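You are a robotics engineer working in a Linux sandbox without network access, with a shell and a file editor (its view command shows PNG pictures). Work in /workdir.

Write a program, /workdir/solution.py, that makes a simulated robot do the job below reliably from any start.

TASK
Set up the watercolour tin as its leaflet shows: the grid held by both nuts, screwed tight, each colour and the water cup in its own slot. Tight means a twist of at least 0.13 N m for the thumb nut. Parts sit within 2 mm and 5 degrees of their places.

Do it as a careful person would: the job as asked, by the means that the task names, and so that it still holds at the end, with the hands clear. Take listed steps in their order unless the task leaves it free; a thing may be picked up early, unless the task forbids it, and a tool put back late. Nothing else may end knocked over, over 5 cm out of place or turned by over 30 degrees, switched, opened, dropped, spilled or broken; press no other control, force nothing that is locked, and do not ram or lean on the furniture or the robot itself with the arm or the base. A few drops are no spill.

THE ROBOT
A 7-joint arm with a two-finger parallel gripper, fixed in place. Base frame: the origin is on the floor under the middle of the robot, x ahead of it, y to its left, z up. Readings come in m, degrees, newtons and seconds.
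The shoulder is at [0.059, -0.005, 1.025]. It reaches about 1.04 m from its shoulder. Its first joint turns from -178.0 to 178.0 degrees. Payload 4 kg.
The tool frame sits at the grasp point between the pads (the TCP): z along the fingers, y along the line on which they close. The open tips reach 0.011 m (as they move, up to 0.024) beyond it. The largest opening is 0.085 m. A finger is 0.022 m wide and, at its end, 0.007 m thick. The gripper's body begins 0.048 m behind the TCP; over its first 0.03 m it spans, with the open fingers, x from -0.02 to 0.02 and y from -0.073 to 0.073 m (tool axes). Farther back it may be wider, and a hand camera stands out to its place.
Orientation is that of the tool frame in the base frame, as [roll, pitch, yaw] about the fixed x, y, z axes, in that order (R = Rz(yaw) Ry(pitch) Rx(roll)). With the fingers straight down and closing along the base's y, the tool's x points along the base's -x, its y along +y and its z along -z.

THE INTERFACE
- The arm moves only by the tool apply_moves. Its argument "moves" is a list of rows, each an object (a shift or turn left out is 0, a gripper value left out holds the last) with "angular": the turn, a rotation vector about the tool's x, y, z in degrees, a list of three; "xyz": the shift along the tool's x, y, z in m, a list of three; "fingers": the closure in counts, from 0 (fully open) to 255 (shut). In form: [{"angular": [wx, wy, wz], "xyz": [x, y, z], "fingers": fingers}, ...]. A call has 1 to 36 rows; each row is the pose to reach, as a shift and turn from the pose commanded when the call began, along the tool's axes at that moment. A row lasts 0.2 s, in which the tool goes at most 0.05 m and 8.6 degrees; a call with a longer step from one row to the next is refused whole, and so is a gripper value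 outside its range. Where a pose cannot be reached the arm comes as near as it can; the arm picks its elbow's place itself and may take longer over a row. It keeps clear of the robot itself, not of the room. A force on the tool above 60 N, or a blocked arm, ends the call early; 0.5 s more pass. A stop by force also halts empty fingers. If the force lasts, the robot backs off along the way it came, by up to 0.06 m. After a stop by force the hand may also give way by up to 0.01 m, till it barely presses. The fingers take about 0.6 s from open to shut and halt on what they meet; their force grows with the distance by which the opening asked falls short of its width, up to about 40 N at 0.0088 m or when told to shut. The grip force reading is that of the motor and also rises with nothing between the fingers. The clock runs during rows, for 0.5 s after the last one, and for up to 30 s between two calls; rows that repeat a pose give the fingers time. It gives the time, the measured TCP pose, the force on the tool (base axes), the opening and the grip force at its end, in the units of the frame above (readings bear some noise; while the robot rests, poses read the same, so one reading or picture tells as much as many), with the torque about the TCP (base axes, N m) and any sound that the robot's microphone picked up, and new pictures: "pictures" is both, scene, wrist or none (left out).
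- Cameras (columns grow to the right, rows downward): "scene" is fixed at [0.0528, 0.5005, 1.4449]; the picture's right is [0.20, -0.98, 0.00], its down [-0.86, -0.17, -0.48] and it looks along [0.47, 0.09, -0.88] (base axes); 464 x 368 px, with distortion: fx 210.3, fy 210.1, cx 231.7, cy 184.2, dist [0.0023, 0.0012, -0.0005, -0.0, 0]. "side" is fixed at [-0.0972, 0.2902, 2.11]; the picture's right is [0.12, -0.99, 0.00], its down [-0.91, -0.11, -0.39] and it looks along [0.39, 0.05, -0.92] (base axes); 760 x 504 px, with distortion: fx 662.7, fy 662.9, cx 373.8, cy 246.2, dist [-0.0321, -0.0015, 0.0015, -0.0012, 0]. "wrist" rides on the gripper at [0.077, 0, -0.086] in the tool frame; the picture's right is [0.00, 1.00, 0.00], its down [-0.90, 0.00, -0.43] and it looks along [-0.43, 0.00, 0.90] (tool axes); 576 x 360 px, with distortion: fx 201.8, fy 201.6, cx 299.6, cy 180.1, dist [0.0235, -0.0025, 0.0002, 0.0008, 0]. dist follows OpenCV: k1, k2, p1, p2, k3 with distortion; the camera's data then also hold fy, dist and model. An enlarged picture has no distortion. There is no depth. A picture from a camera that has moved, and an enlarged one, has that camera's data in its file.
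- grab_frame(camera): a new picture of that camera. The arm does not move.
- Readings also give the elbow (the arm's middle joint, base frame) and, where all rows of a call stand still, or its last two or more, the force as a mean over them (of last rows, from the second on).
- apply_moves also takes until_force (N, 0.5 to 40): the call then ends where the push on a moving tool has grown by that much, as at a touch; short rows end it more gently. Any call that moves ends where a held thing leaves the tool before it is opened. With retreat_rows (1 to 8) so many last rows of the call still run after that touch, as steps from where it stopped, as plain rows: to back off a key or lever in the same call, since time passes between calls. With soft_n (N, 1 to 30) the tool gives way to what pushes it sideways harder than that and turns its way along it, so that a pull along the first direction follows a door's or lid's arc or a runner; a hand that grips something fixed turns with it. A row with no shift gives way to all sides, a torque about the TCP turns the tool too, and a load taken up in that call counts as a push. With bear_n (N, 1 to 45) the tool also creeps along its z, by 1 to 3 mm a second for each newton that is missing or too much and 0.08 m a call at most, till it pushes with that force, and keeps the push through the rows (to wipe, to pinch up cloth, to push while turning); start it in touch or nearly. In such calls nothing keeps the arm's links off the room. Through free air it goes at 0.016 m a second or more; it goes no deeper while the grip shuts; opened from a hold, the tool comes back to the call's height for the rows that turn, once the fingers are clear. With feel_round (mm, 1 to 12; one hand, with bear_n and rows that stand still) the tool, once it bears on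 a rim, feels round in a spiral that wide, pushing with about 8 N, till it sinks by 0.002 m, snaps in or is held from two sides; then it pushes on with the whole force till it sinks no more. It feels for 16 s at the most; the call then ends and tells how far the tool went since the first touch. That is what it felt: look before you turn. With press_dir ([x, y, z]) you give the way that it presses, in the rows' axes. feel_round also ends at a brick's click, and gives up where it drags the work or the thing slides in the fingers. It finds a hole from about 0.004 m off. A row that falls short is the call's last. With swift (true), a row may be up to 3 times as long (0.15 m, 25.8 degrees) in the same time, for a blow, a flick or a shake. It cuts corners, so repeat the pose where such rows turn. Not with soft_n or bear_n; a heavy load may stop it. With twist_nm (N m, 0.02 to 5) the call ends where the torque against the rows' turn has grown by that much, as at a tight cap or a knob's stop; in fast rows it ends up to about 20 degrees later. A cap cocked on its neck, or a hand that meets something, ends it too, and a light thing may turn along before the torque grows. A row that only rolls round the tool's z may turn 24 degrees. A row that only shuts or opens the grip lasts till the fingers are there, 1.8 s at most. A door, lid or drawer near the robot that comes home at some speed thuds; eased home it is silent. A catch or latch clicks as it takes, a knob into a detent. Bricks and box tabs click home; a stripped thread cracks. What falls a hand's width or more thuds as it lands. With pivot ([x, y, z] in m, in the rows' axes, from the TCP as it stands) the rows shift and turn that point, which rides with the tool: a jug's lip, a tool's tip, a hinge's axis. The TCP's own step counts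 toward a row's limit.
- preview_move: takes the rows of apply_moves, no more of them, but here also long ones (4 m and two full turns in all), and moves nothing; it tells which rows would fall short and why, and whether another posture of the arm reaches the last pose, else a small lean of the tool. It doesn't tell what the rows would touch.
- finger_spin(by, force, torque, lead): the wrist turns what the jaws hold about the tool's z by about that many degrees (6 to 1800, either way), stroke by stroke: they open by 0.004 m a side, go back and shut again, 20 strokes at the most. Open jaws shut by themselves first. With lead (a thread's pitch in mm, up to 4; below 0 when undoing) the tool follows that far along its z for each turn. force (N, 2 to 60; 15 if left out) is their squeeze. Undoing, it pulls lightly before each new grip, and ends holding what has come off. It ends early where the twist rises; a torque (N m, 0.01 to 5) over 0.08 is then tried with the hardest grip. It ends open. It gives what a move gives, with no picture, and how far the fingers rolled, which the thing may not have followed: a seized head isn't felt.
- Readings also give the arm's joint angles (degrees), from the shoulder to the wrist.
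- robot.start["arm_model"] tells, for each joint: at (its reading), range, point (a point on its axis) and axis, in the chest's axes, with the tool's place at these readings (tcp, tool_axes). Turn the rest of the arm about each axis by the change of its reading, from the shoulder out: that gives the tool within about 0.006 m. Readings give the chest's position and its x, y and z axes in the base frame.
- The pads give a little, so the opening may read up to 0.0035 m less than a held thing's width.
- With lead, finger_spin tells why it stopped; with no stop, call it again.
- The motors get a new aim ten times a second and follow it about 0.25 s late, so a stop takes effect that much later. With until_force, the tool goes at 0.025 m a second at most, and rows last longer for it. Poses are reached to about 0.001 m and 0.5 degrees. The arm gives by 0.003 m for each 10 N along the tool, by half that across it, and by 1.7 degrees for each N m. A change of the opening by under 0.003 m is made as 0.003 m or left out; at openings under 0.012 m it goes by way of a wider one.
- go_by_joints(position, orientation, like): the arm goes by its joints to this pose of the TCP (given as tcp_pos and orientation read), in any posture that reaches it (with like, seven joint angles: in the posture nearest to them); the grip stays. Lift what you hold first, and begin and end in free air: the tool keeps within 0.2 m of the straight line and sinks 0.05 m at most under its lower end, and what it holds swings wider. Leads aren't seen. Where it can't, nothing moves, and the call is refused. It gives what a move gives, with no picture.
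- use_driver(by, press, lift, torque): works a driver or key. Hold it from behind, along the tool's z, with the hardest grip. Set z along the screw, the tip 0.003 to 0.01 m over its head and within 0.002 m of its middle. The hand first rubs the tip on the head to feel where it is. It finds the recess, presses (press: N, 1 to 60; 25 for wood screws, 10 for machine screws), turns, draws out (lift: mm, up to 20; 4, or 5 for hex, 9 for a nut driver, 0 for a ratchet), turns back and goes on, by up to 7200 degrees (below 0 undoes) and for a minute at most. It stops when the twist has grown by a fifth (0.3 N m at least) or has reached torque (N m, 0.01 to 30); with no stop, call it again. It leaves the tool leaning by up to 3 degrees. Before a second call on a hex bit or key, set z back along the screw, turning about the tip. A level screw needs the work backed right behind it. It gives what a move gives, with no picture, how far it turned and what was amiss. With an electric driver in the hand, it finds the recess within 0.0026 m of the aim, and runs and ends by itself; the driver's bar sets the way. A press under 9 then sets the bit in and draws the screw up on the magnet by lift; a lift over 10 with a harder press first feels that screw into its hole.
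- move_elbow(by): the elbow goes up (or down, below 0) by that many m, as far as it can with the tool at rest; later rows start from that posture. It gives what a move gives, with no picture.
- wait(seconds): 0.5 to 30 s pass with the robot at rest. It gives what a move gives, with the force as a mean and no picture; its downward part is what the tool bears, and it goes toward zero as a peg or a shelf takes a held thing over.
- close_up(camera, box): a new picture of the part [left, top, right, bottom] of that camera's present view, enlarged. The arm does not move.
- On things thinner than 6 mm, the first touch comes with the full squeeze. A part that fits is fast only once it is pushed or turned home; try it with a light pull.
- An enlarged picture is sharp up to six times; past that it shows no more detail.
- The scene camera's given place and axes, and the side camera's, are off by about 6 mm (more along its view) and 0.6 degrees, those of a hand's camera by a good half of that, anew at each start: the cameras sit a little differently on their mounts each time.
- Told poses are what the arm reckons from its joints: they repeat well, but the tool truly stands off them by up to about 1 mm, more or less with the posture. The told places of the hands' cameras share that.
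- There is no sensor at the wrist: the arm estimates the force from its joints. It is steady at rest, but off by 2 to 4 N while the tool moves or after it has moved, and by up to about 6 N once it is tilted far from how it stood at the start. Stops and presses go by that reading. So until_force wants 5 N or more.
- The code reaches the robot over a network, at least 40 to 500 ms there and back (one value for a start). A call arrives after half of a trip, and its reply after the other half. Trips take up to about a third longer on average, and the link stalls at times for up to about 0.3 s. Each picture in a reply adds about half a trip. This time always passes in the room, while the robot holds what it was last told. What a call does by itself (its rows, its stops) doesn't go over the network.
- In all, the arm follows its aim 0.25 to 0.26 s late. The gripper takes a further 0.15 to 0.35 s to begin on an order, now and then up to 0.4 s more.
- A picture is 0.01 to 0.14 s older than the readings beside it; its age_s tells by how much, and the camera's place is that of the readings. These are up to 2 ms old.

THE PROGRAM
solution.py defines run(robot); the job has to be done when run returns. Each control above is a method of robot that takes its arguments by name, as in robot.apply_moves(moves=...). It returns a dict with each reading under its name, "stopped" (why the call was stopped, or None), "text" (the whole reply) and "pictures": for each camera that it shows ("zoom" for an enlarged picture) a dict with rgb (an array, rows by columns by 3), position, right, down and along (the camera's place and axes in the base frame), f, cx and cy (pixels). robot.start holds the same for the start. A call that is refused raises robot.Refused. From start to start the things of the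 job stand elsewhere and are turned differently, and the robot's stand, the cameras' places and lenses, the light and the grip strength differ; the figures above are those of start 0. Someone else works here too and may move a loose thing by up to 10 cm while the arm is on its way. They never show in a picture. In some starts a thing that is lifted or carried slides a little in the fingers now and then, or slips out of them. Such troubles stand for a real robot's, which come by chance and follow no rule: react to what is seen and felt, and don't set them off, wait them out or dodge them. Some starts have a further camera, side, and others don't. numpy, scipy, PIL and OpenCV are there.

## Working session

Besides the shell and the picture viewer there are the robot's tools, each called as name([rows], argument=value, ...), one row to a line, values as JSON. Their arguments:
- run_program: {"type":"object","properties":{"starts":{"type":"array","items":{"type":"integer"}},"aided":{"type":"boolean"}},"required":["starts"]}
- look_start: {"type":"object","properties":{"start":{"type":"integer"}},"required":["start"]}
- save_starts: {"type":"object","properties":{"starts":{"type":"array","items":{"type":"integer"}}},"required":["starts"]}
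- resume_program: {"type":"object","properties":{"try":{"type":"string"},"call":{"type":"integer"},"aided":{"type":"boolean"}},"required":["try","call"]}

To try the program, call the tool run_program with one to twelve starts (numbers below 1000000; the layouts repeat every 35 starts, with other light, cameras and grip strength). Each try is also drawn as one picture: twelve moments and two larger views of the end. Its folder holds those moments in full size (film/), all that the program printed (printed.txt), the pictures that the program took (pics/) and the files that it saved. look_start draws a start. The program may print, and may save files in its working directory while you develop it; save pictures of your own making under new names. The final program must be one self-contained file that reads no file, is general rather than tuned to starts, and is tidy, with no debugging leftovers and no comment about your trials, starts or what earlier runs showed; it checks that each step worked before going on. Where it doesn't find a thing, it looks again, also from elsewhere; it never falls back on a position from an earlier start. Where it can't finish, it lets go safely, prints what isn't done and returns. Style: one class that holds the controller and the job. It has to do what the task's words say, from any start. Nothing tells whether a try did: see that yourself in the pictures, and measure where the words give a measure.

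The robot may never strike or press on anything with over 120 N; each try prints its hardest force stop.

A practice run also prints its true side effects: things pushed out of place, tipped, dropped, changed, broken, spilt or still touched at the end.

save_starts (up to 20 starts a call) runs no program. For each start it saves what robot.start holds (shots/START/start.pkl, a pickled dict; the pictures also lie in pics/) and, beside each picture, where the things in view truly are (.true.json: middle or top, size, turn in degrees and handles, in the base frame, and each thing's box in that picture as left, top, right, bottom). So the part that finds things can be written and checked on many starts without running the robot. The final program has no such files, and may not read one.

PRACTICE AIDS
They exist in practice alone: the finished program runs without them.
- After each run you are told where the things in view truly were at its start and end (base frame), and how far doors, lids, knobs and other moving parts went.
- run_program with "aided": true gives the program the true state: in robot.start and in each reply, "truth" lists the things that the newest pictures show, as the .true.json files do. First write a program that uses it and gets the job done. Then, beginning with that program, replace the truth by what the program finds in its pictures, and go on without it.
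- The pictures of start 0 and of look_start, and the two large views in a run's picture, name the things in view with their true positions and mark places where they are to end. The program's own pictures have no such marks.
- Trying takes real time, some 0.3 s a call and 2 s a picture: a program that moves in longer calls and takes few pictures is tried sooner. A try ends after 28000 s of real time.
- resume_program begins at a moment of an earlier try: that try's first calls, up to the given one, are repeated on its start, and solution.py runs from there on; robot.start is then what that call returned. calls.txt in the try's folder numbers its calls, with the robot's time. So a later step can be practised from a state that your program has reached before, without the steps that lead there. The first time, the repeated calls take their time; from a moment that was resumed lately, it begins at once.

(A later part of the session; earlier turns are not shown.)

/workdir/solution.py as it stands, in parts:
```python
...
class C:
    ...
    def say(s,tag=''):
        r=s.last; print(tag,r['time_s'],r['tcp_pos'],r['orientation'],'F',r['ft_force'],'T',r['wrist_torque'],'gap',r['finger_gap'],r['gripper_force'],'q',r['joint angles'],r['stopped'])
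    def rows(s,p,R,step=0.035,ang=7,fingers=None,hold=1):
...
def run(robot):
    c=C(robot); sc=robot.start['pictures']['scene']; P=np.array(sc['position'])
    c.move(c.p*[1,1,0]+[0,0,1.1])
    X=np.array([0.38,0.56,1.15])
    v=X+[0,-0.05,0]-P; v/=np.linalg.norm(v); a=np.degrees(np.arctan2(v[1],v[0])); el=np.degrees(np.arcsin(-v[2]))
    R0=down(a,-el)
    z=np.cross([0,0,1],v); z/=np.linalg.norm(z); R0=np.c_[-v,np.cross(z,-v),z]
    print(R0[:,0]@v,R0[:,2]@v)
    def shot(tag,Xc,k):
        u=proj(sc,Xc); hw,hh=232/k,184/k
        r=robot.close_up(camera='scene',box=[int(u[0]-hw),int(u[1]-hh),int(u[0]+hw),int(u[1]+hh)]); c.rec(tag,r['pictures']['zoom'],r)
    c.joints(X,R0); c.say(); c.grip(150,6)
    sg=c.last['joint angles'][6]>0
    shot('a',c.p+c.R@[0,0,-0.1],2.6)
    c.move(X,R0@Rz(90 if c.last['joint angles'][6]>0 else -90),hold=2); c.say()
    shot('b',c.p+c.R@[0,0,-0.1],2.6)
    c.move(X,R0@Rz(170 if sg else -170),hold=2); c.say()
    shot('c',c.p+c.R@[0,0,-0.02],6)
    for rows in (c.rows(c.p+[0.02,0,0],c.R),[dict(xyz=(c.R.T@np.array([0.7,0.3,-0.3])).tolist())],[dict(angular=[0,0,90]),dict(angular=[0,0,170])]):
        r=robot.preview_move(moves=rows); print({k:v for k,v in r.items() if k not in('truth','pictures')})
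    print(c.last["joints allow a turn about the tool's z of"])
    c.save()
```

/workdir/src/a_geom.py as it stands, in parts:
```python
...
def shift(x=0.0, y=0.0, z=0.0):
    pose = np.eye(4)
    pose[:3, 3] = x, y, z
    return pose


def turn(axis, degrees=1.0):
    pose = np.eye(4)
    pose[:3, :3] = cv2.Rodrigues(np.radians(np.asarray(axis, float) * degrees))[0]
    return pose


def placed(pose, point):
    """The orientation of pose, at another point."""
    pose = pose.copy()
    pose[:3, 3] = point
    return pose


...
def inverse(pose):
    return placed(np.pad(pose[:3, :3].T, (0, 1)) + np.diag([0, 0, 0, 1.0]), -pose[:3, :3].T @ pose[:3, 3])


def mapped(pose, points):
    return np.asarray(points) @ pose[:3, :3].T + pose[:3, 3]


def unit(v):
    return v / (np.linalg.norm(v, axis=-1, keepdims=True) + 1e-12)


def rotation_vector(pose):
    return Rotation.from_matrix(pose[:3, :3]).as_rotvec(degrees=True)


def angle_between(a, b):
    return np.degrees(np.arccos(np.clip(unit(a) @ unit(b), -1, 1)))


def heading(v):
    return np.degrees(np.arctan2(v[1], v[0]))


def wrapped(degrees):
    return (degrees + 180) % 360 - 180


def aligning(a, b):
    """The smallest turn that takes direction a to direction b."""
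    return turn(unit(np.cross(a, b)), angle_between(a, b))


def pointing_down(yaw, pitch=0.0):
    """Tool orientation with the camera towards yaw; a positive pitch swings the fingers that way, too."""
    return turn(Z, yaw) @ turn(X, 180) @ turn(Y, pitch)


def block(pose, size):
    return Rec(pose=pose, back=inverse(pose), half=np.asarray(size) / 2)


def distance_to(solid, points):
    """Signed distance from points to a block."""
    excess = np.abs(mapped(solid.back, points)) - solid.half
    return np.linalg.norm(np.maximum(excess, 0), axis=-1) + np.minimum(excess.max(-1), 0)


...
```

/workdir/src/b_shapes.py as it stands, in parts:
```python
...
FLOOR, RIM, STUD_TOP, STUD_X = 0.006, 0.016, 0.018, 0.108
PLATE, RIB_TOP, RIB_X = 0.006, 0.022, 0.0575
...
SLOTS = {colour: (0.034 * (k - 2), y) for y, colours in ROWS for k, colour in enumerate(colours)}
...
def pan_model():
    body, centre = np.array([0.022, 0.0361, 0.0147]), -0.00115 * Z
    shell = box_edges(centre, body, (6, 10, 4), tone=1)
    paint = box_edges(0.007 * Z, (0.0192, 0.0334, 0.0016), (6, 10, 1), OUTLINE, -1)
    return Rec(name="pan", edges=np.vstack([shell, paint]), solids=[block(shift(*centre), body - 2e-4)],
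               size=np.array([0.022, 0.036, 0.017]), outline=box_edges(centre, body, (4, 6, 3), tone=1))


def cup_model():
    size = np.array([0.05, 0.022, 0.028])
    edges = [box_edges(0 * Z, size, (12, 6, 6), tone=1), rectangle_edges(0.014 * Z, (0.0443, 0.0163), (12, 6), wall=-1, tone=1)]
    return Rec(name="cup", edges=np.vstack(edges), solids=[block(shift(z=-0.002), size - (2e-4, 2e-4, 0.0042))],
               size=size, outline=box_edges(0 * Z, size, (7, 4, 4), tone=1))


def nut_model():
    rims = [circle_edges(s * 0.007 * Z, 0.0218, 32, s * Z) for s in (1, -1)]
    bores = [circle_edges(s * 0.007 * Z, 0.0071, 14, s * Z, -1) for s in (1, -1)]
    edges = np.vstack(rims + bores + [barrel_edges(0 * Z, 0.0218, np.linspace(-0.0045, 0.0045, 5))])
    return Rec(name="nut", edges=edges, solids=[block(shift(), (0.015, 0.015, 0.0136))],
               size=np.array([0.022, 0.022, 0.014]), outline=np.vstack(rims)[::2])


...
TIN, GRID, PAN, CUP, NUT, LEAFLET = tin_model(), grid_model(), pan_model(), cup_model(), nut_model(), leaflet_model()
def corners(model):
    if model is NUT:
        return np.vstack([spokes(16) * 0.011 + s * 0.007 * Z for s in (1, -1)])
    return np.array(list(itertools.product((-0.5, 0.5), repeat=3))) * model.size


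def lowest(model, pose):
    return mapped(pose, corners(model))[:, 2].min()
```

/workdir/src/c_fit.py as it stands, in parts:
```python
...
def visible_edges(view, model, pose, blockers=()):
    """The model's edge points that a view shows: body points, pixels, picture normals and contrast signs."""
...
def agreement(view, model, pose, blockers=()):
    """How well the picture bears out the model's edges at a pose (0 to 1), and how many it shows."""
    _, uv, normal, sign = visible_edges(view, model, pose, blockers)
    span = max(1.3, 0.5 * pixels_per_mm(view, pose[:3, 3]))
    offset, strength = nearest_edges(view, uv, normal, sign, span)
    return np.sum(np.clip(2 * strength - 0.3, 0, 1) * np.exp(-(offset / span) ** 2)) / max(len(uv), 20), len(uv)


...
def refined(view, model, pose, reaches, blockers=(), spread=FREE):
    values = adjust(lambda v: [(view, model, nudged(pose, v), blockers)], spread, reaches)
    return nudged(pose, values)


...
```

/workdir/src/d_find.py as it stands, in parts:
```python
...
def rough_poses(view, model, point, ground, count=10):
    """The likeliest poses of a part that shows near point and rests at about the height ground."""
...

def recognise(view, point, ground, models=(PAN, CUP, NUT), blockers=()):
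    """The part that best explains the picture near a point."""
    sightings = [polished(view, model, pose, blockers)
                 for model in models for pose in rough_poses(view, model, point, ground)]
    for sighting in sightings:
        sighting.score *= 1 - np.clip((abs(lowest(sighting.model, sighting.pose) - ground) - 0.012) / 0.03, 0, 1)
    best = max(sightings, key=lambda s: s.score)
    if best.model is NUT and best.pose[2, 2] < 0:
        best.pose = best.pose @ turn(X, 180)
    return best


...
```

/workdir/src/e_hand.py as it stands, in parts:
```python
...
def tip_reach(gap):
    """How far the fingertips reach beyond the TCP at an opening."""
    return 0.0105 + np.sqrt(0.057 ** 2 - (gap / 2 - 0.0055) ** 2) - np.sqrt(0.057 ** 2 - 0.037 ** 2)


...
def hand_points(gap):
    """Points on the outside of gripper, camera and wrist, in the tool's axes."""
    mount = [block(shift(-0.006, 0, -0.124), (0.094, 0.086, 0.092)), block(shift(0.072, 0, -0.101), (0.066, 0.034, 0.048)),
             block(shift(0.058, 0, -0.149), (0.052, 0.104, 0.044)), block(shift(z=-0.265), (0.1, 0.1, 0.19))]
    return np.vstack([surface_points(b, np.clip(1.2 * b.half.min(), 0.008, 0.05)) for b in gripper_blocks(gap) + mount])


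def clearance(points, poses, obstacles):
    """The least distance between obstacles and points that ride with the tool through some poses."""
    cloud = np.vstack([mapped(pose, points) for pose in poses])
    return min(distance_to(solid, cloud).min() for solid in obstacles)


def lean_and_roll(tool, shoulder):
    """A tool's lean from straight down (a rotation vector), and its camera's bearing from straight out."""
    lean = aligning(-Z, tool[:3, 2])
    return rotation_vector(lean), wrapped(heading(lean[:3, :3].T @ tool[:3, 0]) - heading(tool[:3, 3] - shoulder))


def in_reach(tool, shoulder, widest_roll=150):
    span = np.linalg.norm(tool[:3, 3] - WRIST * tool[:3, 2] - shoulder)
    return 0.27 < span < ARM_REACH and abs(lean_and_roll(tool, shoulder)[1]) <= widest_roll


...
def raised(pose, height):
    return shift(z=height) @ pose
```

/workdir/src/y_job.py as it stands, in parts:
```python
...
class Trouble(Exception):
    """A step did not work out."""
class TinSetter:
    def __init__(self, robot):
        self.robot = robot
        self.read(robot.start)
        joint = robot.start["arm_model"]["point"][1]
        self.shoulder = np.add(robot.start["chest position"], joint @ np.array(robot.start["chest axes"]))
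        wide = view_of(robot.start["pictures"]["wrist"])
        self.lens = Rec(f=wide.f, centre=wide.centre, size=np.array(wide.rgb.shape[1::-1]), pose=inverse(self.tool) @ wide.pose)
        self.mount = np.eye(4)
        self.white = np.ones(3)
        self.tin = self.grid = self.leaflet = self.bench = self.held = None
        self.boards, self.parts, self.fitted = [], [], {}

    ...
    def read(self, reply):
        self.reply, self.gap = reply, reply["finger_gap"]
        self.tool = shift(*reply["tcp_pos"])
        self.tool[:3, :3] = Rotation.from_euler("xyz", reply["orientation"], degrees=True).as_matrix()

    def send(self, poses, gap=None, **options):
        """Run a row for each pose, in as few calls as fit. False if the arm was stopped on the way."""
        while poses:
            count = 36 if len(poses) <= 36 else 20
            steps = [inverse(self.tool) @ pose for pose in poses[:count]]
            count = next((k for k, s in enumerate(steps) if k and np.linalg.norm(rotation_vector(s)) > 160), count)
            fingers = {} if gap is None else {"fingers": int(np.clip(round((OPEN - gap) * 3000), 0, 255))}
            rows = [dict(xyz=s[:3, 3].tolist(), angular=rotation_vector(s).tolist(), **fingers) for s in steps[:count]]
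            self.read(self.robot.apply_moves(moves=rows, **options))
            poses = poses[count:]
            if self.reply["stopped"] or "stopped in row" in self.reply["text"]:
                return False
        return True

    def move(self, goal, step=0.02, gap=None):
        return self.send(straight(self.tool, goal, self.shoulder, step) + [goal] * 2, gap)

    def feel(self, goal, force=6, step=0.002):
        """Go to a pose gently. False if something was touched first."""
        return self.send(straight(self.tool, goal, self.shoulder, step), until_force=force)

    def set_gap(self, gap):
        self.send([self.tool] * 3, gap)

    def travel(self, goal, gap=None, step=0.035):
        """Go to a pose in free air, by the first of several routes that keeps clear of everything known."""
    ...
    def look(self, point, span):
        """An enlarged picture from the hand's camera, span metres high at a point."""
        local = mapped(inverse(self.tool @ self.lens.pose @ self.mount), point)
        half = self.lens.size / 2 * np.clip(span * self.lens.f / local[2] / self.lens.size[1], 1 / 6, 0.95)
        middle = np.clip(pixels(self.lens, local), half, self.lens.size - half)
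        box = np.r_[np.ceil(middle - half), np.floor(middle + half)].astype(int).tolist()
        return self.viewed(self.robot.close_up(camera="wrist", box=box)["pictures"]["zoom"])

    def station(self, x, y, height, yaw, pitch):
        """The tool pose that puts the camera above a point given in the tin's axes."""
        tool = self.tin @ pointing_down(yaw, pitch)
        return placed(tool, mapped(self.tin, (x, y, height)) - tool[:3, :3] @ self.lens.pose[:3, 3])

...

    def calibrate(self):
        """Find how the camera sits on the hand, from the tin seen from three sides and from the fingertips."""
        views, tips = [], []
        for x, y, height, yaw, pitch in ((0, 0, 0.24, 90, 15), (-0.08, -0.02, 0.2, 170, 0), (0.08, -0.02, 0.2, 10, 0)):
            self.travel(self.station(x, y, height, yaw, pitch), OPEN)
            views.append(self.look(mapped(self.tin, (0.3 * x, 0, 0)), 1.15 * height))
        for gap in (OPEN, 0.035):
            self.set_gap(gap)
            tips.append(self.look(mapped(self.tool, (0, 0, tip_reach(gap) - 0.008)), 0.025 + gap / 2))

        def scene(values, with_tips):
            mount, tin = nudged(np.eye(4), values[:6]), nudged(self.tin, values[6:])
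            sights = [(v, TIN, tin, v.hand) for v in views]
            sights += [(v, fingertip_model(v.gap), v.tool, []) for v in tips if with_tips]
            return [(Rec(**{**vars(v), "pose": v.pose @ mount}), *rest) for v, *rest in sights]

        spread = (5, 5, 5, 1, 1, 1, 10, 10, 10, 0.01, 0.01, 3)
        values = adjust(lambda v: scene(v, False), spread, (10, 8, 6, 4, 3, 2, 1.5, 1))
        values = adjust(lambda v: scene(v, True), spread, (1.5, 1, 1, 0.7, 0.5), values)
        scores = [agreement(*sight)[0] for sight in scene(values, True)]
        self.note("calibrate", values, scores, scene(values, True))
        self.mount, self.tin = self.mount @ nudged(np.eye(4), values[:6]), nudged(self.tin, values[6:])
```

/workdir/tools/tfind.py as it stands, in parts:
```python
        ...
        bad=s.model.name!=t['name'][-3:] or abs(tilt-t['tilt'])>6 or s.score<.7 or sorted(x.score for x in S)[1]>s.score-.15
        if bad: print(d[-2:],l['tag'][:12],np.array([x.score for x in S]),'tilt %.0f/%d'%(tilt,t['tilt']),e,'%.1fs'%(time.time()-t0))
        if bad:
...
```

```bash
cd /workdir; cat > src/f_grip.py <<'EOF'


# ---------------------------------------------------------------- ways to grip a small part

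STAND_OFF = 0.055


def tool_axes(closing, fingers, point):
    pose = shift(*point)
    pose[:3, :3] = np.c_[np.cross(closing, fingers), closing, fingers]
    return pose


def closing_lines(part):
    """Lines along which a part can be pinched: direction, width, and whether it can be fitted from that grip."""
    x, y, z = part.pose[:3, :3].T
    if part.model is NUT:
        level = unit(np.cross(z, Z + 1e-4 * X))
        around = [mapped(turn(z, angle), level) for angle in range(0, 180, 15)]
        lines = [(line, 0.022, True) for line in around] + [(z, 0.014, False)]
    else:
        lines = [(line, width, width == 0.022) for line, width in zip((x, y, z), part.model.size)]
    return [(sign * line, width, square) for line, width, square in lines for sign in (1, -1) if abs(line[2]) < 0.65]


def release_pitch(hold):
    """The tool pitch that sets a held part down most nearly upright, the quarter turns that it then lacks, and its tilt."""
    if abs(hold[1, 2]) > 0.7:
        side = hold[:3, 0] if abs(hold[2, 0]) > abs(hold[2, 1]) else hold[:3, 1]
        choices = [(1, heading((-s * side[2], s * side[0]))) for s in (1, -1)]
    else:
        top = heading((-hold[2, 2], hold[0, 2]))
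        choices = [(abs(k), wrapped(top + 90 * k)) for k in (0, 1, -1, 2)]
    options = [(np.clip(want, CAMERA_DOWN, CAMERA_UP), lacking, abs(want - np.clip(want, CAMERA_DOWN, CAMERA_UP)))
               for lacking, want in choices]
    return min(options, key=lambda option: option[1] + 10 * (option[2] > 24) + option[2] / 100)


def grips_for(part):
    """All grips worth a thought, each with a cost. A final one takes the part straight to its place."""
    centre, top, grips = part.pose[:3, 3], part.pose[:3, 2], []
    for line, width, square in closing_lines(part):
        if square and top[2] > 0.87:
            tool = tool_axes(line, -top, centre) @ shift(z=part.model.tip_depth - tip_reach(width))
            grips.append(Rec(tool=tool, width=width, final=True, cost=0.0))
        for pitch, twist, depth in itertools.product(range(CAMERA_DOWN, CAMERA_UP + 1, 10), (0, 15, -15), (0.004, 0.0, -0.003)):
            if twist and (part.model is NUT or abs(pitch) < 20):
                continue
            tool = tool_axes(line, unit(line * line[2] - Z), centre) @ turn(Y, pitch) @ shift(z=depth - tip_reach(width))
            hold = inverse(tool) @ part.pose
            _, lacking, tilt = release_pitch(hold)
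            cost = 100 + 100 * lacking + tilt + 0.3 * abs(pitch) + 2 * abs(twist) - 3000 * depth + 30 * abs(line[2])
            swung = shift(*centre) @ turn(Z, twist) @ shift(*-centre)
            grips.append(Rec(tool=swung @ tool, width=width, final=False, cost=cost + 30 * (abs(line @ top) > 0.7)))
    return grips
EOF
python3 - <<'EOF'
s=open('/workdir/src/b_shapes.py').read()
s=s.replace("size=np.array([0.022, 0.036, 0.017]), outline=","size=np.array([0.022, 0.036, 0.017]), tip_depth=0.0, outline=")
s=s.replace("               size=size, outline=","               size=size, tip_depth=-0.005, outline=")
s=s.replace("size=np.array([0.022, 0.022, 0.014]), outline=","size=np.array([0.022, 0.022, 0.014]), tip_depth=0.0035, outline=")
open('/workdir/src/b_shapes.py','w').write(s)
EOF
cat >> src/y_job.py <<'EOF'

    # ------------------------------------------------------------ taking and setting down

    def best_grip(self, part, grips=None):
        """The cheapest grip that is in reach and clear of everything else."""
        obstacles, best = self.obstacles(part if grips is None else GRID), None
        grips = [g for g in grips or grips_for(part)
                 if in_reach(g.tool, self.shoulder) and in_reach(g.tool @ shift(z=-STAND_OFF), self.shoulder)]
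        for grip in grips:
            grip.cost += 0.03 * np.linalg.norm(rotation_vector(inverse(self.tool) @ grip.tool))
            grip.cost += 0.2 * max(abs(lean_and_roll(grip.tool, self.shoulder)[1]) - 110, 0)
        for grip in sorted(grips, key=lambda g: g.cost):
            if best and grip.cost > best.cost:
                break
            across = np.abs(mapped(inverse(grip.tool) @ part.pose, corners(part.model))[:, 1]).max()
            path = [grip.tool @ shift(z=-back) for back in (0, 0.012, 0.03, STAND_OFF)]
            for spare in (0.014, 0.008):
                opening = round((grip.width if part.model is GRID else 2 * across) + spare, 3)
                room = min(clearance(hand_points(opening), path, obstacles), clearance(hand_points(grip.width), path[:1], obstacles))
                cost = grip.cost + 6000 * max(0.003 - room, 0) + 1500 * (0.014 - spare)
                if room > 0.0012 and (best is None or cost < best.cost):
                    best = Rec(tool=grip.tool, width=grip.width, final=grip.final, cost=cost, opening=opening)
        if best is None:
            raise Trouble(f"there is no way to grip the {part.model.name}")
        return best

    def pinch(self, part, grip, squeeze):
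        """Go down on a part from the stand-off, close the fingers on it and lift it."""
        self.move(grip.tool @ shift(z=-0.03), gap=grip.opening)
        if not self.feel(grip.tool, 8, 0.004) and (inverse(self.tool) @ grip.tool)[2, 3] > 0.002:
            raise Trouble(f"the fingers met something above the {part.model.name}")
        self.set_gap(grip.width - squeeze)
        self.note("pinch", part, grip)
        if abs(self.gap - grip.width + 0.001) > 0.003:
            raise Trouble(f"the fingers missed the {part.model.name}")
        hold = inverse(self.tool) @ part.pose
        axes = np.vstack([hold[:3, :3].T, -hold[:3, :3].T])
        across = unit(Y - hold[:3, 2] * hold[1, 2]) if part.model is NUT and grip.width > 0.02 else axes[axes[:, 1].argmax()]
        hold = placed(aligning(across, Y) @ hold, hold[:3, 3] * (1, 0, 1))
        self.held = Rec(model=part.model, pose=hold, gap=self.gap)
        self.parts = [p for p in self.parts if p is not part]
        self.send([raised(self.tool, h) for h in (0.004, 0.012, 0.025, 0.04, 0.05)])
        self.check_hold()

    def check_hold(self):
        if self.gap < self.held.gap - 0.0025:
            name, self.held = self.held.model.name, None
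            raise Trouble(f"the {name} slipped out of the fingers")

    def let_go(self, spare=0.005):
        """Open the fingers a little and draw them back."""
        self.set_gap(self.gap + spare)
        self.held = None
        self.send([self.tool @ shift(z=-back) for back in (0.006, 0.02, 0.04, STAND_OFF, STAND_OFF)])

    def observe(self, part):
        """Bring a part's pose up to date from where the hand is."""
        view = self.look(part.pose[:3, 3], 0.08)
        ground = np.clip(lowest(part.model, part.pose), self.tin[2, 3], self.tin[2, 3] + 0.02)
        sighting = recognise(view, part.pose[:3, 3], ground, (part.model,), view.hand, part.pose)
        self.note("observe", part, sighting, view)
        if sighting.score < 0.45:
            raise Trouble(f"the {part.model.name} is not where it was")
        part.pose = sighting.pose

    def take(self, part):
        """Get a part into the hand, upright and square. One that lies badly is set down on the bench first."""
        for _ in range(8):
            planned = self.best_grip(part)
            self.travel(planned.tool @ shift(z=-STAND_OFF), planned.opening)
            self.observe(part)
            grip = self.best_grip(part)
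            change = inverse(planned.tool) @ grip.tool
            if np.linalg.norm(change[:3, 3]) > 0.012 or np.linalg.norm(rotation_vector(change)) > 16:
                continue
            self.pinch(part, grip, 0.006)
            if grip.final:
                return
            self.set_down(part)
        raise Trouble(f"the {part.model.name} could not be taken upright")

    def set_down(self, part):
        """Put the held part on the bench, as nearly upright as the hand can turn it."""
        pitch, hold, obstacles = release_pitch(self.held.pose)[0], self.held.pose, self.obstacles()
        points, options = hand_points(round(self.gap + 0.012, 3)), []
        others = [block(p.pose, p.model.size) for p in self.parts] + [block(self.tin, TIN.size)]
        for x, y, roll in itertools.product((0.08, 0.02, -0.04), (0.0, -0.04, 0.04), (0, 45, -45, 90, -90)):
            spot = mapped(self.bench, (x, y, 0))
            tool = pointing_down(heading(spot - self.shoulder) + roll, pitch)
            bottom = min(lowest(part.model, tool @ hold), mapped(tool, points)[:, 2].min() - 0.001)
            tool = placed(tool, spot - mapped(tool, hold[:3, 3]) * (1, 1, 0) - bottom * Z)
            if in_reach(tool, self.shoulder) and in_reach(raised(tool, 0.05), self.shoulder):
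                crowding = max(0.05 - min(distance_to(solid, spot) for solid in others), 0)
                options.append((1000 * crowding + 100 * np.linalg.norm(spot - self.shoulder) + 0.02 * abs(roll), tool))
        clear = (tool for _, tool in sorted(options, key=lambda option: option[0])
                 if clearance(points, [raised(tool, 0.002), tool @ shift(z=-STAND_OFF)], obstacles) > 0.001)
        tool = next(clear, None)
        if tool is None:
            raise Trouble("there is no free place to set a part down")
        self.travel(raised(tool, 0.05))
        self.check_hold()
        self.move(raised(tool, 0.012))
        self.feel(raised(tool, -0.001))
        part.pose = settled(part.model, self.tool @ hold, self.bench[2, 3])
        self.note("set_down", part)
        self.let_go(0.012)
        self.parts.append(part)

    # ------------------------------------------------------------ the grid

    def grid_grips(self):
        grips = []
        for side, outward, pitch in itertools.product((1, -1), (1, -1), (0, 8, -8, 16, -16, 24, -24)):
            tip = shift(side * RIB_X, 0, PLATE + 0.003 + 0.011 * np.sin(np.radians(abs(pitch))))
            tool = self.grid @ tip @ pointing_down(90 - 90 * side * outward, pitch) @ shift(z=-tip_reach(0.004))
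            grips.append(Rec(tool=tool, width=0.004, final=True, cost=abs(pitch) + 30 * (outward < 0)))
        return grips

    def fit_grid(self):
        part = Rec(model=GRID, pose=self.grid)
        grip = self.best_grip(part, self.grid_grips())
        self.travel(grip.tool @ shift(z=-STAND_OFF), grip.opening)
        view = self.look(mapped(grip.tool, (0.02, 0, 0.03)), 0.15)
        self.grid = part.pose = refined(view, GRID, self.grid, (4, 3, 2, 1, 1), view.hand, LEVEL)
        self.note("fit", "grid", view, [(GRID, self.grid, view.hand)])
        self.bench = self.grid
        self.pinch(part, self.best_grip(part, self.grid_grips()), 0.01)
        self.travel(self.tin @ shift(z=0.05) @ inverse(self.held.pose), step=0.025)
        for height in (STUD_TOP + 0.012, STUD_TOP + 0.004):
            self.move(self.tin @ shift(z=height) @ inverse(self.held.pose))
            self.check_hold()
            view = self.look(mapped(self.tool, (0.02, 0, 0.035)), 0.13)
            grid = refined(view, GRID, self.tool @ self.held.pose, (4, 3, 2, 1, 1, 0.7), view.hand)
            cover = view.hand + [block(grid @ shift(z=PLATE / 2), GRID.size + 0.001)]
            self.tin = refined(view, TIN, self.tin, (2, 1.5, 1, 0.7), cover, (2, 2, 1, 0.01, 0.01, 1))
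            self.note("hold", inverse(self.tool) @ grid)
            self.held.pose = inverse(self.tool) @ grid
            self.note("fit", "held grid", view, [(GRID, grid, view.hand), (TIN, self.tin, cover)])
        self.feel(self.tin @ shift(z=STUD_TOP + 0.002) @ inverse(self.held.pose))
        self.note("error", self.tin @ shift(z=FLOOR))
        self.feel(self.tin @ shift(z=FLOOR - 0.003) @ inverse(self.held.pose))
        self.note("error", self.tin @ shift(z=FLOOR))
        self.let_go(0.012)
        self.grid = self.tin @ shift(z=FLOOR)
        self.travel(self.station(0, 0, 0.24, 90, 15), OPEN)
        view = self.look(self.tin[:3, 3], 0.2)
        self.grid = refined(view, GRID, self.grid, (4, 3, 2, 1, 1), view.hand)
        self.tin = refined(view, TIN, self.tin, (2, 1.5, 1, 0.7), view.hand + [block(self.grid @ shift(z=PLATE / 2), GRID.size)], LEVEL)
        self.note("fit", "seated grid", view, [(GRID, self.grid, view.hand), (TIN, self.tin, view.hand)])
        self.note("pose", "grid in tin", inverse(self.tin) @ self.grid)

    # ------------------------------------------------------------ nuts, pans and cup

    def aim(self, seat, yaw, height):
        """Hold the part above its seat (in the grid's axes), measure both, and give the tool pose that seats it."""
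        model = self.held.model

        def goal():
            tool = self.grid @ pointing_down(yaw)
            hold = self.held.pose
            if model is NUT:
                tool = tool @ inverse(aligning(-Z, hold[:3, 2]))
            else:
                tool = min((self.grid @ turn(Z, half) @ inverse(hold) for half in (0, 180)),
                           key=lambda t: angle_between(t[:3, 0], tool[:3, 0]))
            return placed(tool, mapped(self.grid, seat) - tool[:3, :3] @ hold[:3, 3])

        self.travel(raised(goal(), 0.05))
        self.check_hold()
        self.move(raised(goal(), height))
        view = self.look(mapped(self.tool, self.held.pose[:3, 3]) - 0.008 * Z, 0.07)
        pose = refined(view, model, self.tool @ self.held.pose, (1.5, 1, 0.7, 0.5), view.hand, (2, 2, 1, 3, 3, 3))
        cover = view.hand + [block(p.pose, p.model.size + 0.001) for p in [Rec(model=model, pose=pose), *self.fitted.values()]]
        grid = refined(view, GRID, self.grid, (2, 1.5, 1, 0.7, 0.5), cover, (2, 2, 1, 0.01, 0.01, 1))
        self.note("hold", inverse(self.tool) @ pose)
        self.note("pose", "grid change", inverse(self.grid) @ grid)
        self.held.pose, self.grid = inverse(self.tool) @ pose, grid
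        self.note("fit", "held " + model.name, view, [(model, pose, view.hand), (GRID, grid, cover)])
        return goal()

    def fit_nut(self, part, side):
        self.take(part)
        seat = (side * STUD_X, 0, STUD_TOP - FLOOR + 0.007)
        goal = self.aim(seat, 90, 0.012)
        self.move(raised(goal, 0.003))
        self.note("error", self.grid @ shift(*seat))
        self.feel(raised(goal, -0.007))
        self.note("error", self.grid @ shift(*seat))
        for _ in range(3):
            self.read(self.robot.finger_spin(by=1800, force=15, torque=0.2, lead=1.0))
            self.note("spin")
            self.note("error", self.grid @ shift(*seat))
        self.let_go(0.01)
        part.pose = self.grid @ shift(side * STUD_X, 0, PLATE + 0.007)
        self.observe(part)
        self.note("pose", "nut in grid", inverse(self.grid) @ part.pose)
        self.fitted[side] = part

    def fit_part(self, part, name):
        self.take(part)
        seat = (*SLOTS.get(name, (0, 0)), part.model.size[2] / 2)
        goal = self.aim(seat, 90 if part.model is PAN else 0, 0.02)
        self.move(raised(goal, PLATE + 0.004))
        self.note("error", self.grid @ shift(*seat))
        self.feel(raised(goal, -0.002))
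        self.note("error", self.grid @ shift(*seat))
        self.let_go()
        part.pose = self.grid @ shift(*seat)
        self.fitted[name] = part
EOF
cat >> src/d_find.py <<'EOF'


def settled(model, pose, ground):
    """The pose that a part let go on level ground falls into."""
    axes = np.vstack([pose[:3, :3].T, -pose[:3, :3].T])
    if model is NUT:
        axes = np.vstack([axes[[2, 5]], unit(Z - axes[2] * axes[2, 2])])
    pose = placed(aligning(axes[axes[:, 2].argmax()], Z) @ pose, pose[:3, 3])
    return shift(z=ground - lowest(model, pose)) @ pose
EOF
python3 - <<'EOF'
s=open('/workdir/src/d_find.py').read()
s=s.replace('''def recognise(view, point, ground, models=(PAN, CUP, NUT), blockers=()):''','''def recognise(view, point, ground, models=(PAN, CUP, NUT), blockers=(), guess=None):''')
s=s.replace('''for pose in rough_poses(view, model, point, ground)]''','''for pose in rough_poses(view, model, point, ground) + [guess] if pose is not None]''')
open('/workdir/src/d_find.py','w').write(s)
EOF
cat > dev/debug.py <<'EOF'


import pickle, time
np.set_printoptions(precision=2, suppress=True, linewidth=250)
LOG = open('log.txt', 'w', buffering=1); VIEWS = []
def say(*a): print(*a, file=LOG)
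def six(p): return np.r_[p[:3, 3] * 1000, rotation_vector(p)]
def thing(tr, name, k=0): return [t for t in tr if t['name'] == name][k]
def draw(view, items, name):
    im = cv2.resize(np.clip(view.rgb, 0, 255).astype('u1')[..., ::-1].copy(), None, fx=1.5, fy=1.5, interpolation=cv2.INTER_CUBIC)
    for model, pose, bl in items:
        p, uv, n, s = visible_edges(view, model, pose, bl)
        for (u, v), sg in zip(uv, s): cv2.circle(im, (int(((u + .5) * 1.5 - .5) * 16), int(((v + .5) * 1.5 - .5) * 16)), 18, [(255, 0, 255), (0, 0, 255), (0, 255, 0)][int(sg)], -1, cv2.LINE_AA, 4)
    n = len(VIEWS); cv2.imwrite('v%03d_%s.jpg' % (n, name.replace(' ', '_')), im)
    VIEWS.append(name)
    pickle.dump(dict(name=name, view={k: v for k, v in vars(view).items() if k not in ('rgb', 'levels')}, pic=getattr(view, 'pic', None), items=[(getattr(m, 'name', 'tips'), p) for m, p, b in items]), open('v%03d.pkl' % n, 'wb'))
    return 'v%03d' % n
class Spy:
    def __init__(s, robot): s.r = robot; s.start = robot.start; s.Refused = robot.Refused; s.n = 0; s.f = open('moves.txt', 'w', buffering=1)
    def __getattr__(s, name):
        def call(**kw):
            s.n += 1; r = getattr(s.r, name)(**kw)
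            if 'tcp_pos' in r:
                m = kw.get('moves')
                print(s.n, name, len(m) if m else '', np.array(m[-1]['xyz']) * 1000 if m else '', m[-1].get('fingers', '') if m else '', {k: v for k, v in kw.items() if k != 'moves'}, '| t', r['time_s'], r['tcp_pos'], r['orientation'], 'F', r['ft_force'], 'T', r['wrist_torque'], 'gap', r['finger_gap'], r['gripper_force'], 'q', np.round(r['joint angles']).astype(int), r['stopped'] or '', [l for l in r['text'].split('\n') if ':' not in l[:45] or l.split(':')[0] not in KEYS], file=s.f)
            return r
        return call
KEYS = ('time_s', 'tcp_pos', 'orientation', 'ft_force', 'wrist_torque', 'finger_gap', 'gripper_force', 'joint angles', 'elbow', 'chest position', 'chest axes', "joints allow a turn about the tool's z of", 'mean force')
class Dev(TinSetter):
    def viewed(self, picture):
        v = super().viewed(picture); v.pic = picture; return v
    def note(self, kind, *a):
        h = '%d %.0fs %s' % (self.robot.n, self.reply['time_s'], kind)
        if kind == 'calibrate':
            say(h, a[0], np.array(a[1]), [draw(v, [(m, p, b)], 'cal') for v, m, p, b in a[2]][0])
        elif kind == 'pinch':
            g = a[1]; say(h, a[0].model.name, 'final' if g.final else 'transfer', 'cost %.0f open %.3f gap %.4f f %.0f' % (g.cost, g.opening, self.gap, self.reply['gripper_force']), 'lean/roll', *[np.round(x) for x in lean_and_roll(g.tool, self.shoulder)], 'err', six(inverse(g.tool) @ self.tool))
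        elif kind == 'observe':
            p, s, v = a; say(h, s.model.name, 'score %.2f tilt %.0f' % (s.score, angle_between(s.pose[:3, 2], Z)), 'moved', (s.pose[:3, 3] - p.pose[:3, 3]) * 1000, 'low %.1f' % (1000 * lowest(s.model, s.pose)), s.paint.rgb if s.paint else '', draw(v, [(s.model, s.pose, v.hand)], 'observe'))
        elif kind == 'fit':
            say(h, a[0], [(round(float(agreement(a[1], *i)[0]), 2), agreement(a[1], *i)[1]) for i in a[2]], draw(a[1], a[2], a[0]))
        elif kind == 'hold':
            say(h, 'pos', a[0][:3, 3] * 1000, 'change', (a[0][:3, 3] - self.held.pose[:3, 3]) * 1000, rotation_vector(a[0] @ inverse(self.held.pose)))
        elif kind == 'error':
            e = inverse(a[0]) @ self.tool @ self.held.pose
            if e[0, 0] < 0: e = e @ turn(Z, 180)
            say(h, six(e), 'F', self.reply['ft_force'], 'stopped' if 'stopped in row' in self.reply['text'] else '')
        elif kind == 'pose': say(h, a[0], six(a[1]))
        elif kind == 'spin': say(h, [l for l in self.reply['text'].split('\n') if l.split(':')[0] not in KEYS], self.reply['stopped'])
        elif kind == 'set_down': say(h, a[0].model.name, 'tilt %.0f' % angle_between(a[0].pose[:3, 2], Z))
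        else: say(h, *a)
EOF
cat > dev/m1.py <<'EOF'
def run(robot):
    j=Dev(Spy(robot)); tr=robot.start['truth']
    def pose(t,z): return shift(*t['centre'][:2],z)@turn(Z,t['yaw'])
    t=thing(tr,'studio paint tin'); j.tin=pose(t,0.74); j.grid=pose(thing(tr,'pan grid'),0.749)
    j.leaflet=j.tin@shift(0,0.17,0); j.boards=[block(pose(thing(tr,'pan board'),0.7445),(0.24,0.27,0.009))]
    P={}
    for t in tr:
        if max(t['size'])<0.06:
            p=Rec(model={'pan':PAN,'cup':CUP,'nut':NUT}[t['name'][-3:]],pose=pose(t,t['centre'][2])); j.parts.append(p); P.setdefault(t['name'].split()[0],[]).append(p)
    az=heading(j.tin[:3,3]-j.shoulder)
    j.move(raised(j.tool,1.1-j.tool[2,3]))
    T=placed(pointing_down(az,20),j.shoulder*(1,1,0)+mapped(turn(Z,az),(0.4,0,1.1)))
    j.read(j.robot.go_by_joints(position=T[:3,3].tolist(),orientation=Rotation.from_matrix(T[:3,:3]).as_euler('xyz',degrees=True).tolist(),like=[az,10,0,85,0,65,0]))
    j.calibrate(); j.fit_grid()
    for p,s in zip(P['thumb'],(-1,1)): j.fit_nut(p,s)
    for c in ('yellow','orange','red'): j.fit_part(P[c][0],c)
    j.fit_part(P['water'][0],'cup')
EOF
cat > tools/build.sh <<'EOF'
#!/bin/bash
cd /workdir
if [ "$1" = final ]; then cat src/*.py | grep -v 'self\.note(' > solution.py; else cat src/[a-y]_*.py dev/debug.py dev/$1.py > solution.py; fi
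python3 -m py_compile solution.py
EOF
chmod +x tools/build.sh; tools/build.sh m1
```

```text
(no output)
```

run_program(starts=[0], aided=true)

```text
start 0: the program ran to its end; ended at 605 s after 138 calls; force stops 0; side effects: none; picture: runs/011_start0/film.png
truly, at the start (base frame, m): studio paint tin middle [0.43, 0.496, 0.749], turned -44.0 degrees; pan grid middle [0.223, 0.709, 0.76], turned -45.0 degrees; water cup middle [0.111, 0.634, 0.763], turned 41.0 degrees; yellow paint pan middle [0.697, 0.349, 0.757], turned 175.0 degrees; orange paint pan middle [0.442, 0.323, 0.748], turned -59.0 degrees; red paint pan middle [0.636, 0.429, 0.757], turned 42.0 degrees; pink paint pan middle [0.636, 0.184, 0.757], turned 102.0 degrees; purple paint pan middle [0.682, 0.285, 0.757], turned 7.0 degrees; blue paint pan middle [0.526, 0.286, 0.757], turned -156.0 degrees; teal paint pan middle [0.495, 0.162, 0.748], turned -130.0 degrees; green paint pan middle [0.752, 0.194, 0.753], turned -142.0 degrees; brown paint pan middle [0.7, 0.232, 0.757], turned -53.0 degrees; black paint pan middle [0.569, 0.37, 0.757], turned -176.0 degrees; thumb nut middle [0.189, 0.558, 0.756], turned 82.0 degrees; thumb nut middle [0.321, 0.416, 0.747], turned -171.0 degrees; pan board middle [0.624, 0.262, 0.744], turned -45.0 degrees
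truly, at the end (base frame, m): studio paint tin middle [0.432, 0.496, 0.749], turned -44.0 degrees; pan grid middle [0.432, 0.496, 0.755], turned -44.0 degrees; water cup middle [0.432, 0.496, 0.758], turned -44.0 degrees; yellow paint pan middle [0.407, 0.568, 0.752], turned 136.0 degrees; orange paint pan middle [0.432, 0.545, 0.752], turned -44.0 degrees; red paint pan middle [0.456, 0.521, 0.752], turned 135.0 degrees; pink paint pan middle [0.636, 0.184, 0.757], turned 102.0 degrees; purple paint pan middle [0.682, 0.285, 0.757], turned 7.0 degrees; blue paint pan middle [0.526, 0.286, 0.757], turned -156.0 degrees; teal paint pan middle [0.495, 0.162, 0.748], turned -130.0 degrees; green paint pan middle [0.753, 0.194, 0.753], turned -142.0 degrees; brown paint pan middle [0.7, 0.232, 0.757], turned -53.0 degrees; black paint pan middle [0.569, 0.37, 0.757], turned -176.0 degrees; thumb nut middle [0.355, 0.572, 0.757], turned 49.0 degrees; thumb nut middle [0.509, 0.421, 0.757], turned 137.0 degrees; watercolour tin leaflet middle [0.652, 0.673, 0.873], turned -32.0 degrees
```

```bash
cd /workdir; cat runs/011_start0/log.txt
```

```text
13 27s calibrate [-2.86 -1.2   3.08 -0.25  0.1  -0.45 -0.35  0.64 -1.5   0.    0.    0.48] [0.95 0.96 0.94 0.61 0.5 ] v000
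15 31s fit grid [(0.97, 186)] v005
18 37s pinch grid final cost 2 open 0.018 gap 0.0040 f 36 lean/roll [0. 0. 0.] -118.0 err [-0.08 -0.33  0.49 -0.2   0.1  -0.01]
22 43s hold pos [-57.14  -0.02  32.28] change [ 0.33 -0.02 -0.17] [ 0.04  0.01 -0.27]
22 43s fit held grid [(0.94, 118), (1.0, 32)] v006
24 45s hold pos [-57.37  -0.28  32.04] change [-0.23 -0.26 -0.24] [ 0.   -0.04  0.  ]
24 45s fit held grid [(0.96, 117), (1.0, 30)] v007
25 46s error [-1.05  0.37 14.32  0.04 -0.07 -0.19] F [1.3, -0.4, 0.3] 
26 49s error [ 0.67  0.45 -0.48  0.14  0.03 -0.19] F [-0.4, -0.6, 3.6] 
30 56s fit seated grid [(0.85, 434), (0.91, 285)] v008
30 56s pose grid in tin [ 0.78  0.56  5.19 -0.1  -0.06 -0.19]
32 60s observe nut score 0.94 tilt 1 moved [-0.37 -0.08 -1.58] low 747.2  v009
35 67s pinch nut final cost 0 open 0.036 gap 0.0220 f 21 lean/roll [-0. -1.  0.] -37.0 err [-0.27  0.23  0.19  0.14 -0.03 -0.15]
39 72s hold pos [-0.22  0.1  19.19] change [-0.5  0.1 -1. ] [ 1.22 -1.58 -0.09]
39 72s pose grid change [ 0.73  0.29  0.24  0.   -0.    0.03]
39 72s fit held nut [(0.95, 68), (0.83, 33)] v010
40 74s error [-0.23  0.3   4.18 -0.02  0.32 50.33] F [0.7, 0.0, 0.6] 
41 76s error [-0.72 -0.89 -0.62 -0.06  0.23 50.42] F [-1.5, -2.6, 0.9] stopped
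42 137s spin ['fingers rolled: 880.0', 'strokes: 6'] None
42 137s error [ 0.66  3.03 -3.21  1.47 -2.94 69.82] F [0.8, -0.7, 1.6] 
43 208s spin ['fingers rolled: 900.0', 'strokes: 6'] None
43 208s error [ 0.39  2.71 -5.91  1.56 -2.54 68.92] F [0.9, -2.0, 1.9] 
44 258s spin ['fingers rolled: 412.0', 'strokes: 5', 'stopped: the twist at the wrist rose to the torque asked for'] the twist at the wrist rose to the torque asked for
44 258s error [ 0.31  1.77 -7.32 -0.57  0.6  76.03] F [1.3, 0.1, 0.1] 
47 261s observe nut score 0.90 tilt 1 moved [1.48 1.13 0.42] low 749.9  v011
47 261s pose nut in grid [-107.71    1.84   13.43   -0.81   -0.51   41.62]
49 264s observe nut score 0.93 tilt 0 moved [-0.51  0.1  -0.51] low 739.5  v012
52 271s pinch nut final cost 0 open 0.036 gap 0.0204 f 17 lean/roll [0. 0. 0.] 20.0 err [-0.27  0.42 -0.34  0.01 -0.    0.05]
56 276s hold pos [-0.05 -0.13 20.62] change [-0.32 -0.13 -0.09] [ 0.17 -0.45  0.  ]
56 276s pose grid change [ 0.59 -0.46  0.29 -0.    0.   -0.4 ]
56 276s fit held nut [(0.96, 51), (0.83, 34)] v013
57 278s error [-0.3   0.62  3.23  0.06  0.13 11.98] F [0.5, -1.2, 0.1] 
58 280s error [-0.52 -0.01 -0.67  0.06  0.12 12.48] F [0.0, -1.3, 1.0] stopped
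59 341s spin ['fingers rolled: 910.0', 'strokes: 6'] None
59 341s error [-0.49  0.47 -3.76  0.63 -0.63  2.38] F [0.1, -1.6, 1.3] 
60 411s spin ['fingers rolled: 890.0', 'strokes: 6'] None
60 411s error [-0.05 -0.16 -5.37 -0.02 -0.62 11.88] F [0.5, 0.0, 1.0] 
61 459s spin ['fingers rolled: 373.0', 'strokes: 5', 'stopped: the twist at the wrist rose to the torque asked for'] the twist at the wrist rose to the torque asked for
61 459s error [-0.46  0.07 -6.97 -0.59  0.03 -8.02] F [-0.2, -1.5, 1.1] 
64 462s observe nut score 0.90 tilt 1 moved [-0.18  0.32 -0.63] low 749.4  v014
64 462s pose nut in grid [107.65   0.11  12.37   0.9    0.2   44.56]
66 465s observe pan score 0.97 tilt 1 moved [-1.13  0.02  0.29] low 748.6 [153.87 128.95  44.37] v015
69 472s pinch pan transfer cost 90 open 0.050 gap 0.0360 f 22 lean/roll [-0. -5.  0.] -34.0 err [ 0.12 -0.27  0.38  0.15  0.4   0.06]
73 481s set_down pan tilt 0
77 488s observe pan score 0.92 tilt 0 moved [ 1.14  1.8  -0.01] low 748.7 [168.78 139.26  14.82] v016
80 495s pinch pan final cost 0 open 0.036 gap 0.0220 f 23 lean/roll [-0.  0.  0.] 90.0 err [ 0.56  0.11  0.32  0.08  0.36 -0.21]
84 503s hold pos [ 0.41  0.22 22.61] change [ 1.12  0.22 -0.94] [-0.1  -0.25 -0.95]
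84 503s pose grid change [ 0.74  0.95 -0.23  0.    0.    0.06]
84 503s fit held pan [(0.83, 70), (0.8, 73)] v017
85 504s error [ 0.28 -0.33  9.91 -0.21 -0.05 -0.05] F [-0.4, -1.9, 0.8] 
86 506s error [ 0.22  0.41  1.02  0.18 -0.25 -0.06] F [-1.2, -4.0, 4.5] 
90 513s observe pan score 0.93 tilt 0 moved [-0.86 -0.39  0.25] low 739.6 [186.26  99.2   31.16] v018
93 520s pinch pan final cost 0 open 0.036 gap 0.0220 f 23 lean/roll [-0.  0.  0.] -9.0 err [ 0.29 -0.01 -0.08  0.42 -0.4  -0.07]
97 525s hold pos [ 0.22  0.28 23.79] change [ 0.34  0.28 -0.16] [ 0.    0.53 -0.81]
97 525s pose grid change [ 0.05 -0.44 -0.2   0.    0.   -0.02]
97 525s fit held pan [(0.81, 70), (0.8, 77)] v019
98 527s error [ 0.12 -0.3  10.39  0.22 -0.03 -0.07] F [-0.2, -0.1, -0.3] 
99 529s error [ 0.13  0.26  0.59 -0.18  0.28 -0.07] F [-0.5, -1.5, 0.2] stopped
103 536s observe pan score 0.97 tilt 1 moved [-0.48  0.25  0.31] low 748.6 [119.37  31.08  28.  ] v020
106 542s pinch pan transfer cost 90 open 0.050 gap 0.0360 f 23 lean/roll [ 4. -4.  0.] 5.0 err [ 0.22 -0.34  0.01 -0.03 -0.   -0.12]
110 551s set_down pan tilt 0
114 558s observe pan score 0.94 tilt 0 moved [-0.78  0.38 -0.1 ] low 748.6 [160.35  60.2   59.19] v021
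117 565s pinch pan final cost 0 open 0.036 gap 0.0220 f 24 lean/roll [-0.  0.  0.] -90.0 err [ 0.14  0.86  0.03 -0.06 -0.04  0.32]
121 572s hold pos [ 0.85  0.2  23.34] change [ 0.97  0.2  -0.5 ] [ 0.01  0.46 -0.74]
121 572s pose grid change [-0.23 -0.33 -0.29 -0.   -0.    0.03]
121 572s fit held pan [(0.81, 70), (0.82, 66)] v022
122 573s error [-0.11  0.12 10.4   0.2   0.07  0.23] F [0.3, -0.9, 1.4] 
123 575s error [ 0.13  0.23  0.7   0.1   0.18 -0.07] F [-0.2, -1.7, 4.9] 
127 583s observe cup score 0.98 tilt 0 moved [-0.1   0.39 -0.65] low 748.2  v023
130 590s pinch cup final cost 0 open 0.036 gap 0.0220 f 23 lean/roll [-0.  0.  0.] -44.0 err [ 0.25 -0.13 -0.08  0.   -0.15 -0.28]
134 597s hold pos [-1.14 -0.26 27.96] change [-0.96 -0.26 -0.99] [ 0.56 -0.14 -0.27]
134 597s pose grid change [-1.16  0.24  0.53 -0.    0.   -0.11]
134 597s fit held cup [(0.88, 69), (0.78, 72)] v024
135 599s error [-0.32 -0.11 10.28 -0.04  0.05 -0.13] F [-1.2, -0.7, -0.4] 
136 601s error [-0.41  0.52  0.49  0.07  0.25 -0.03] F [-1.8, -1.1, 4.8] 
```

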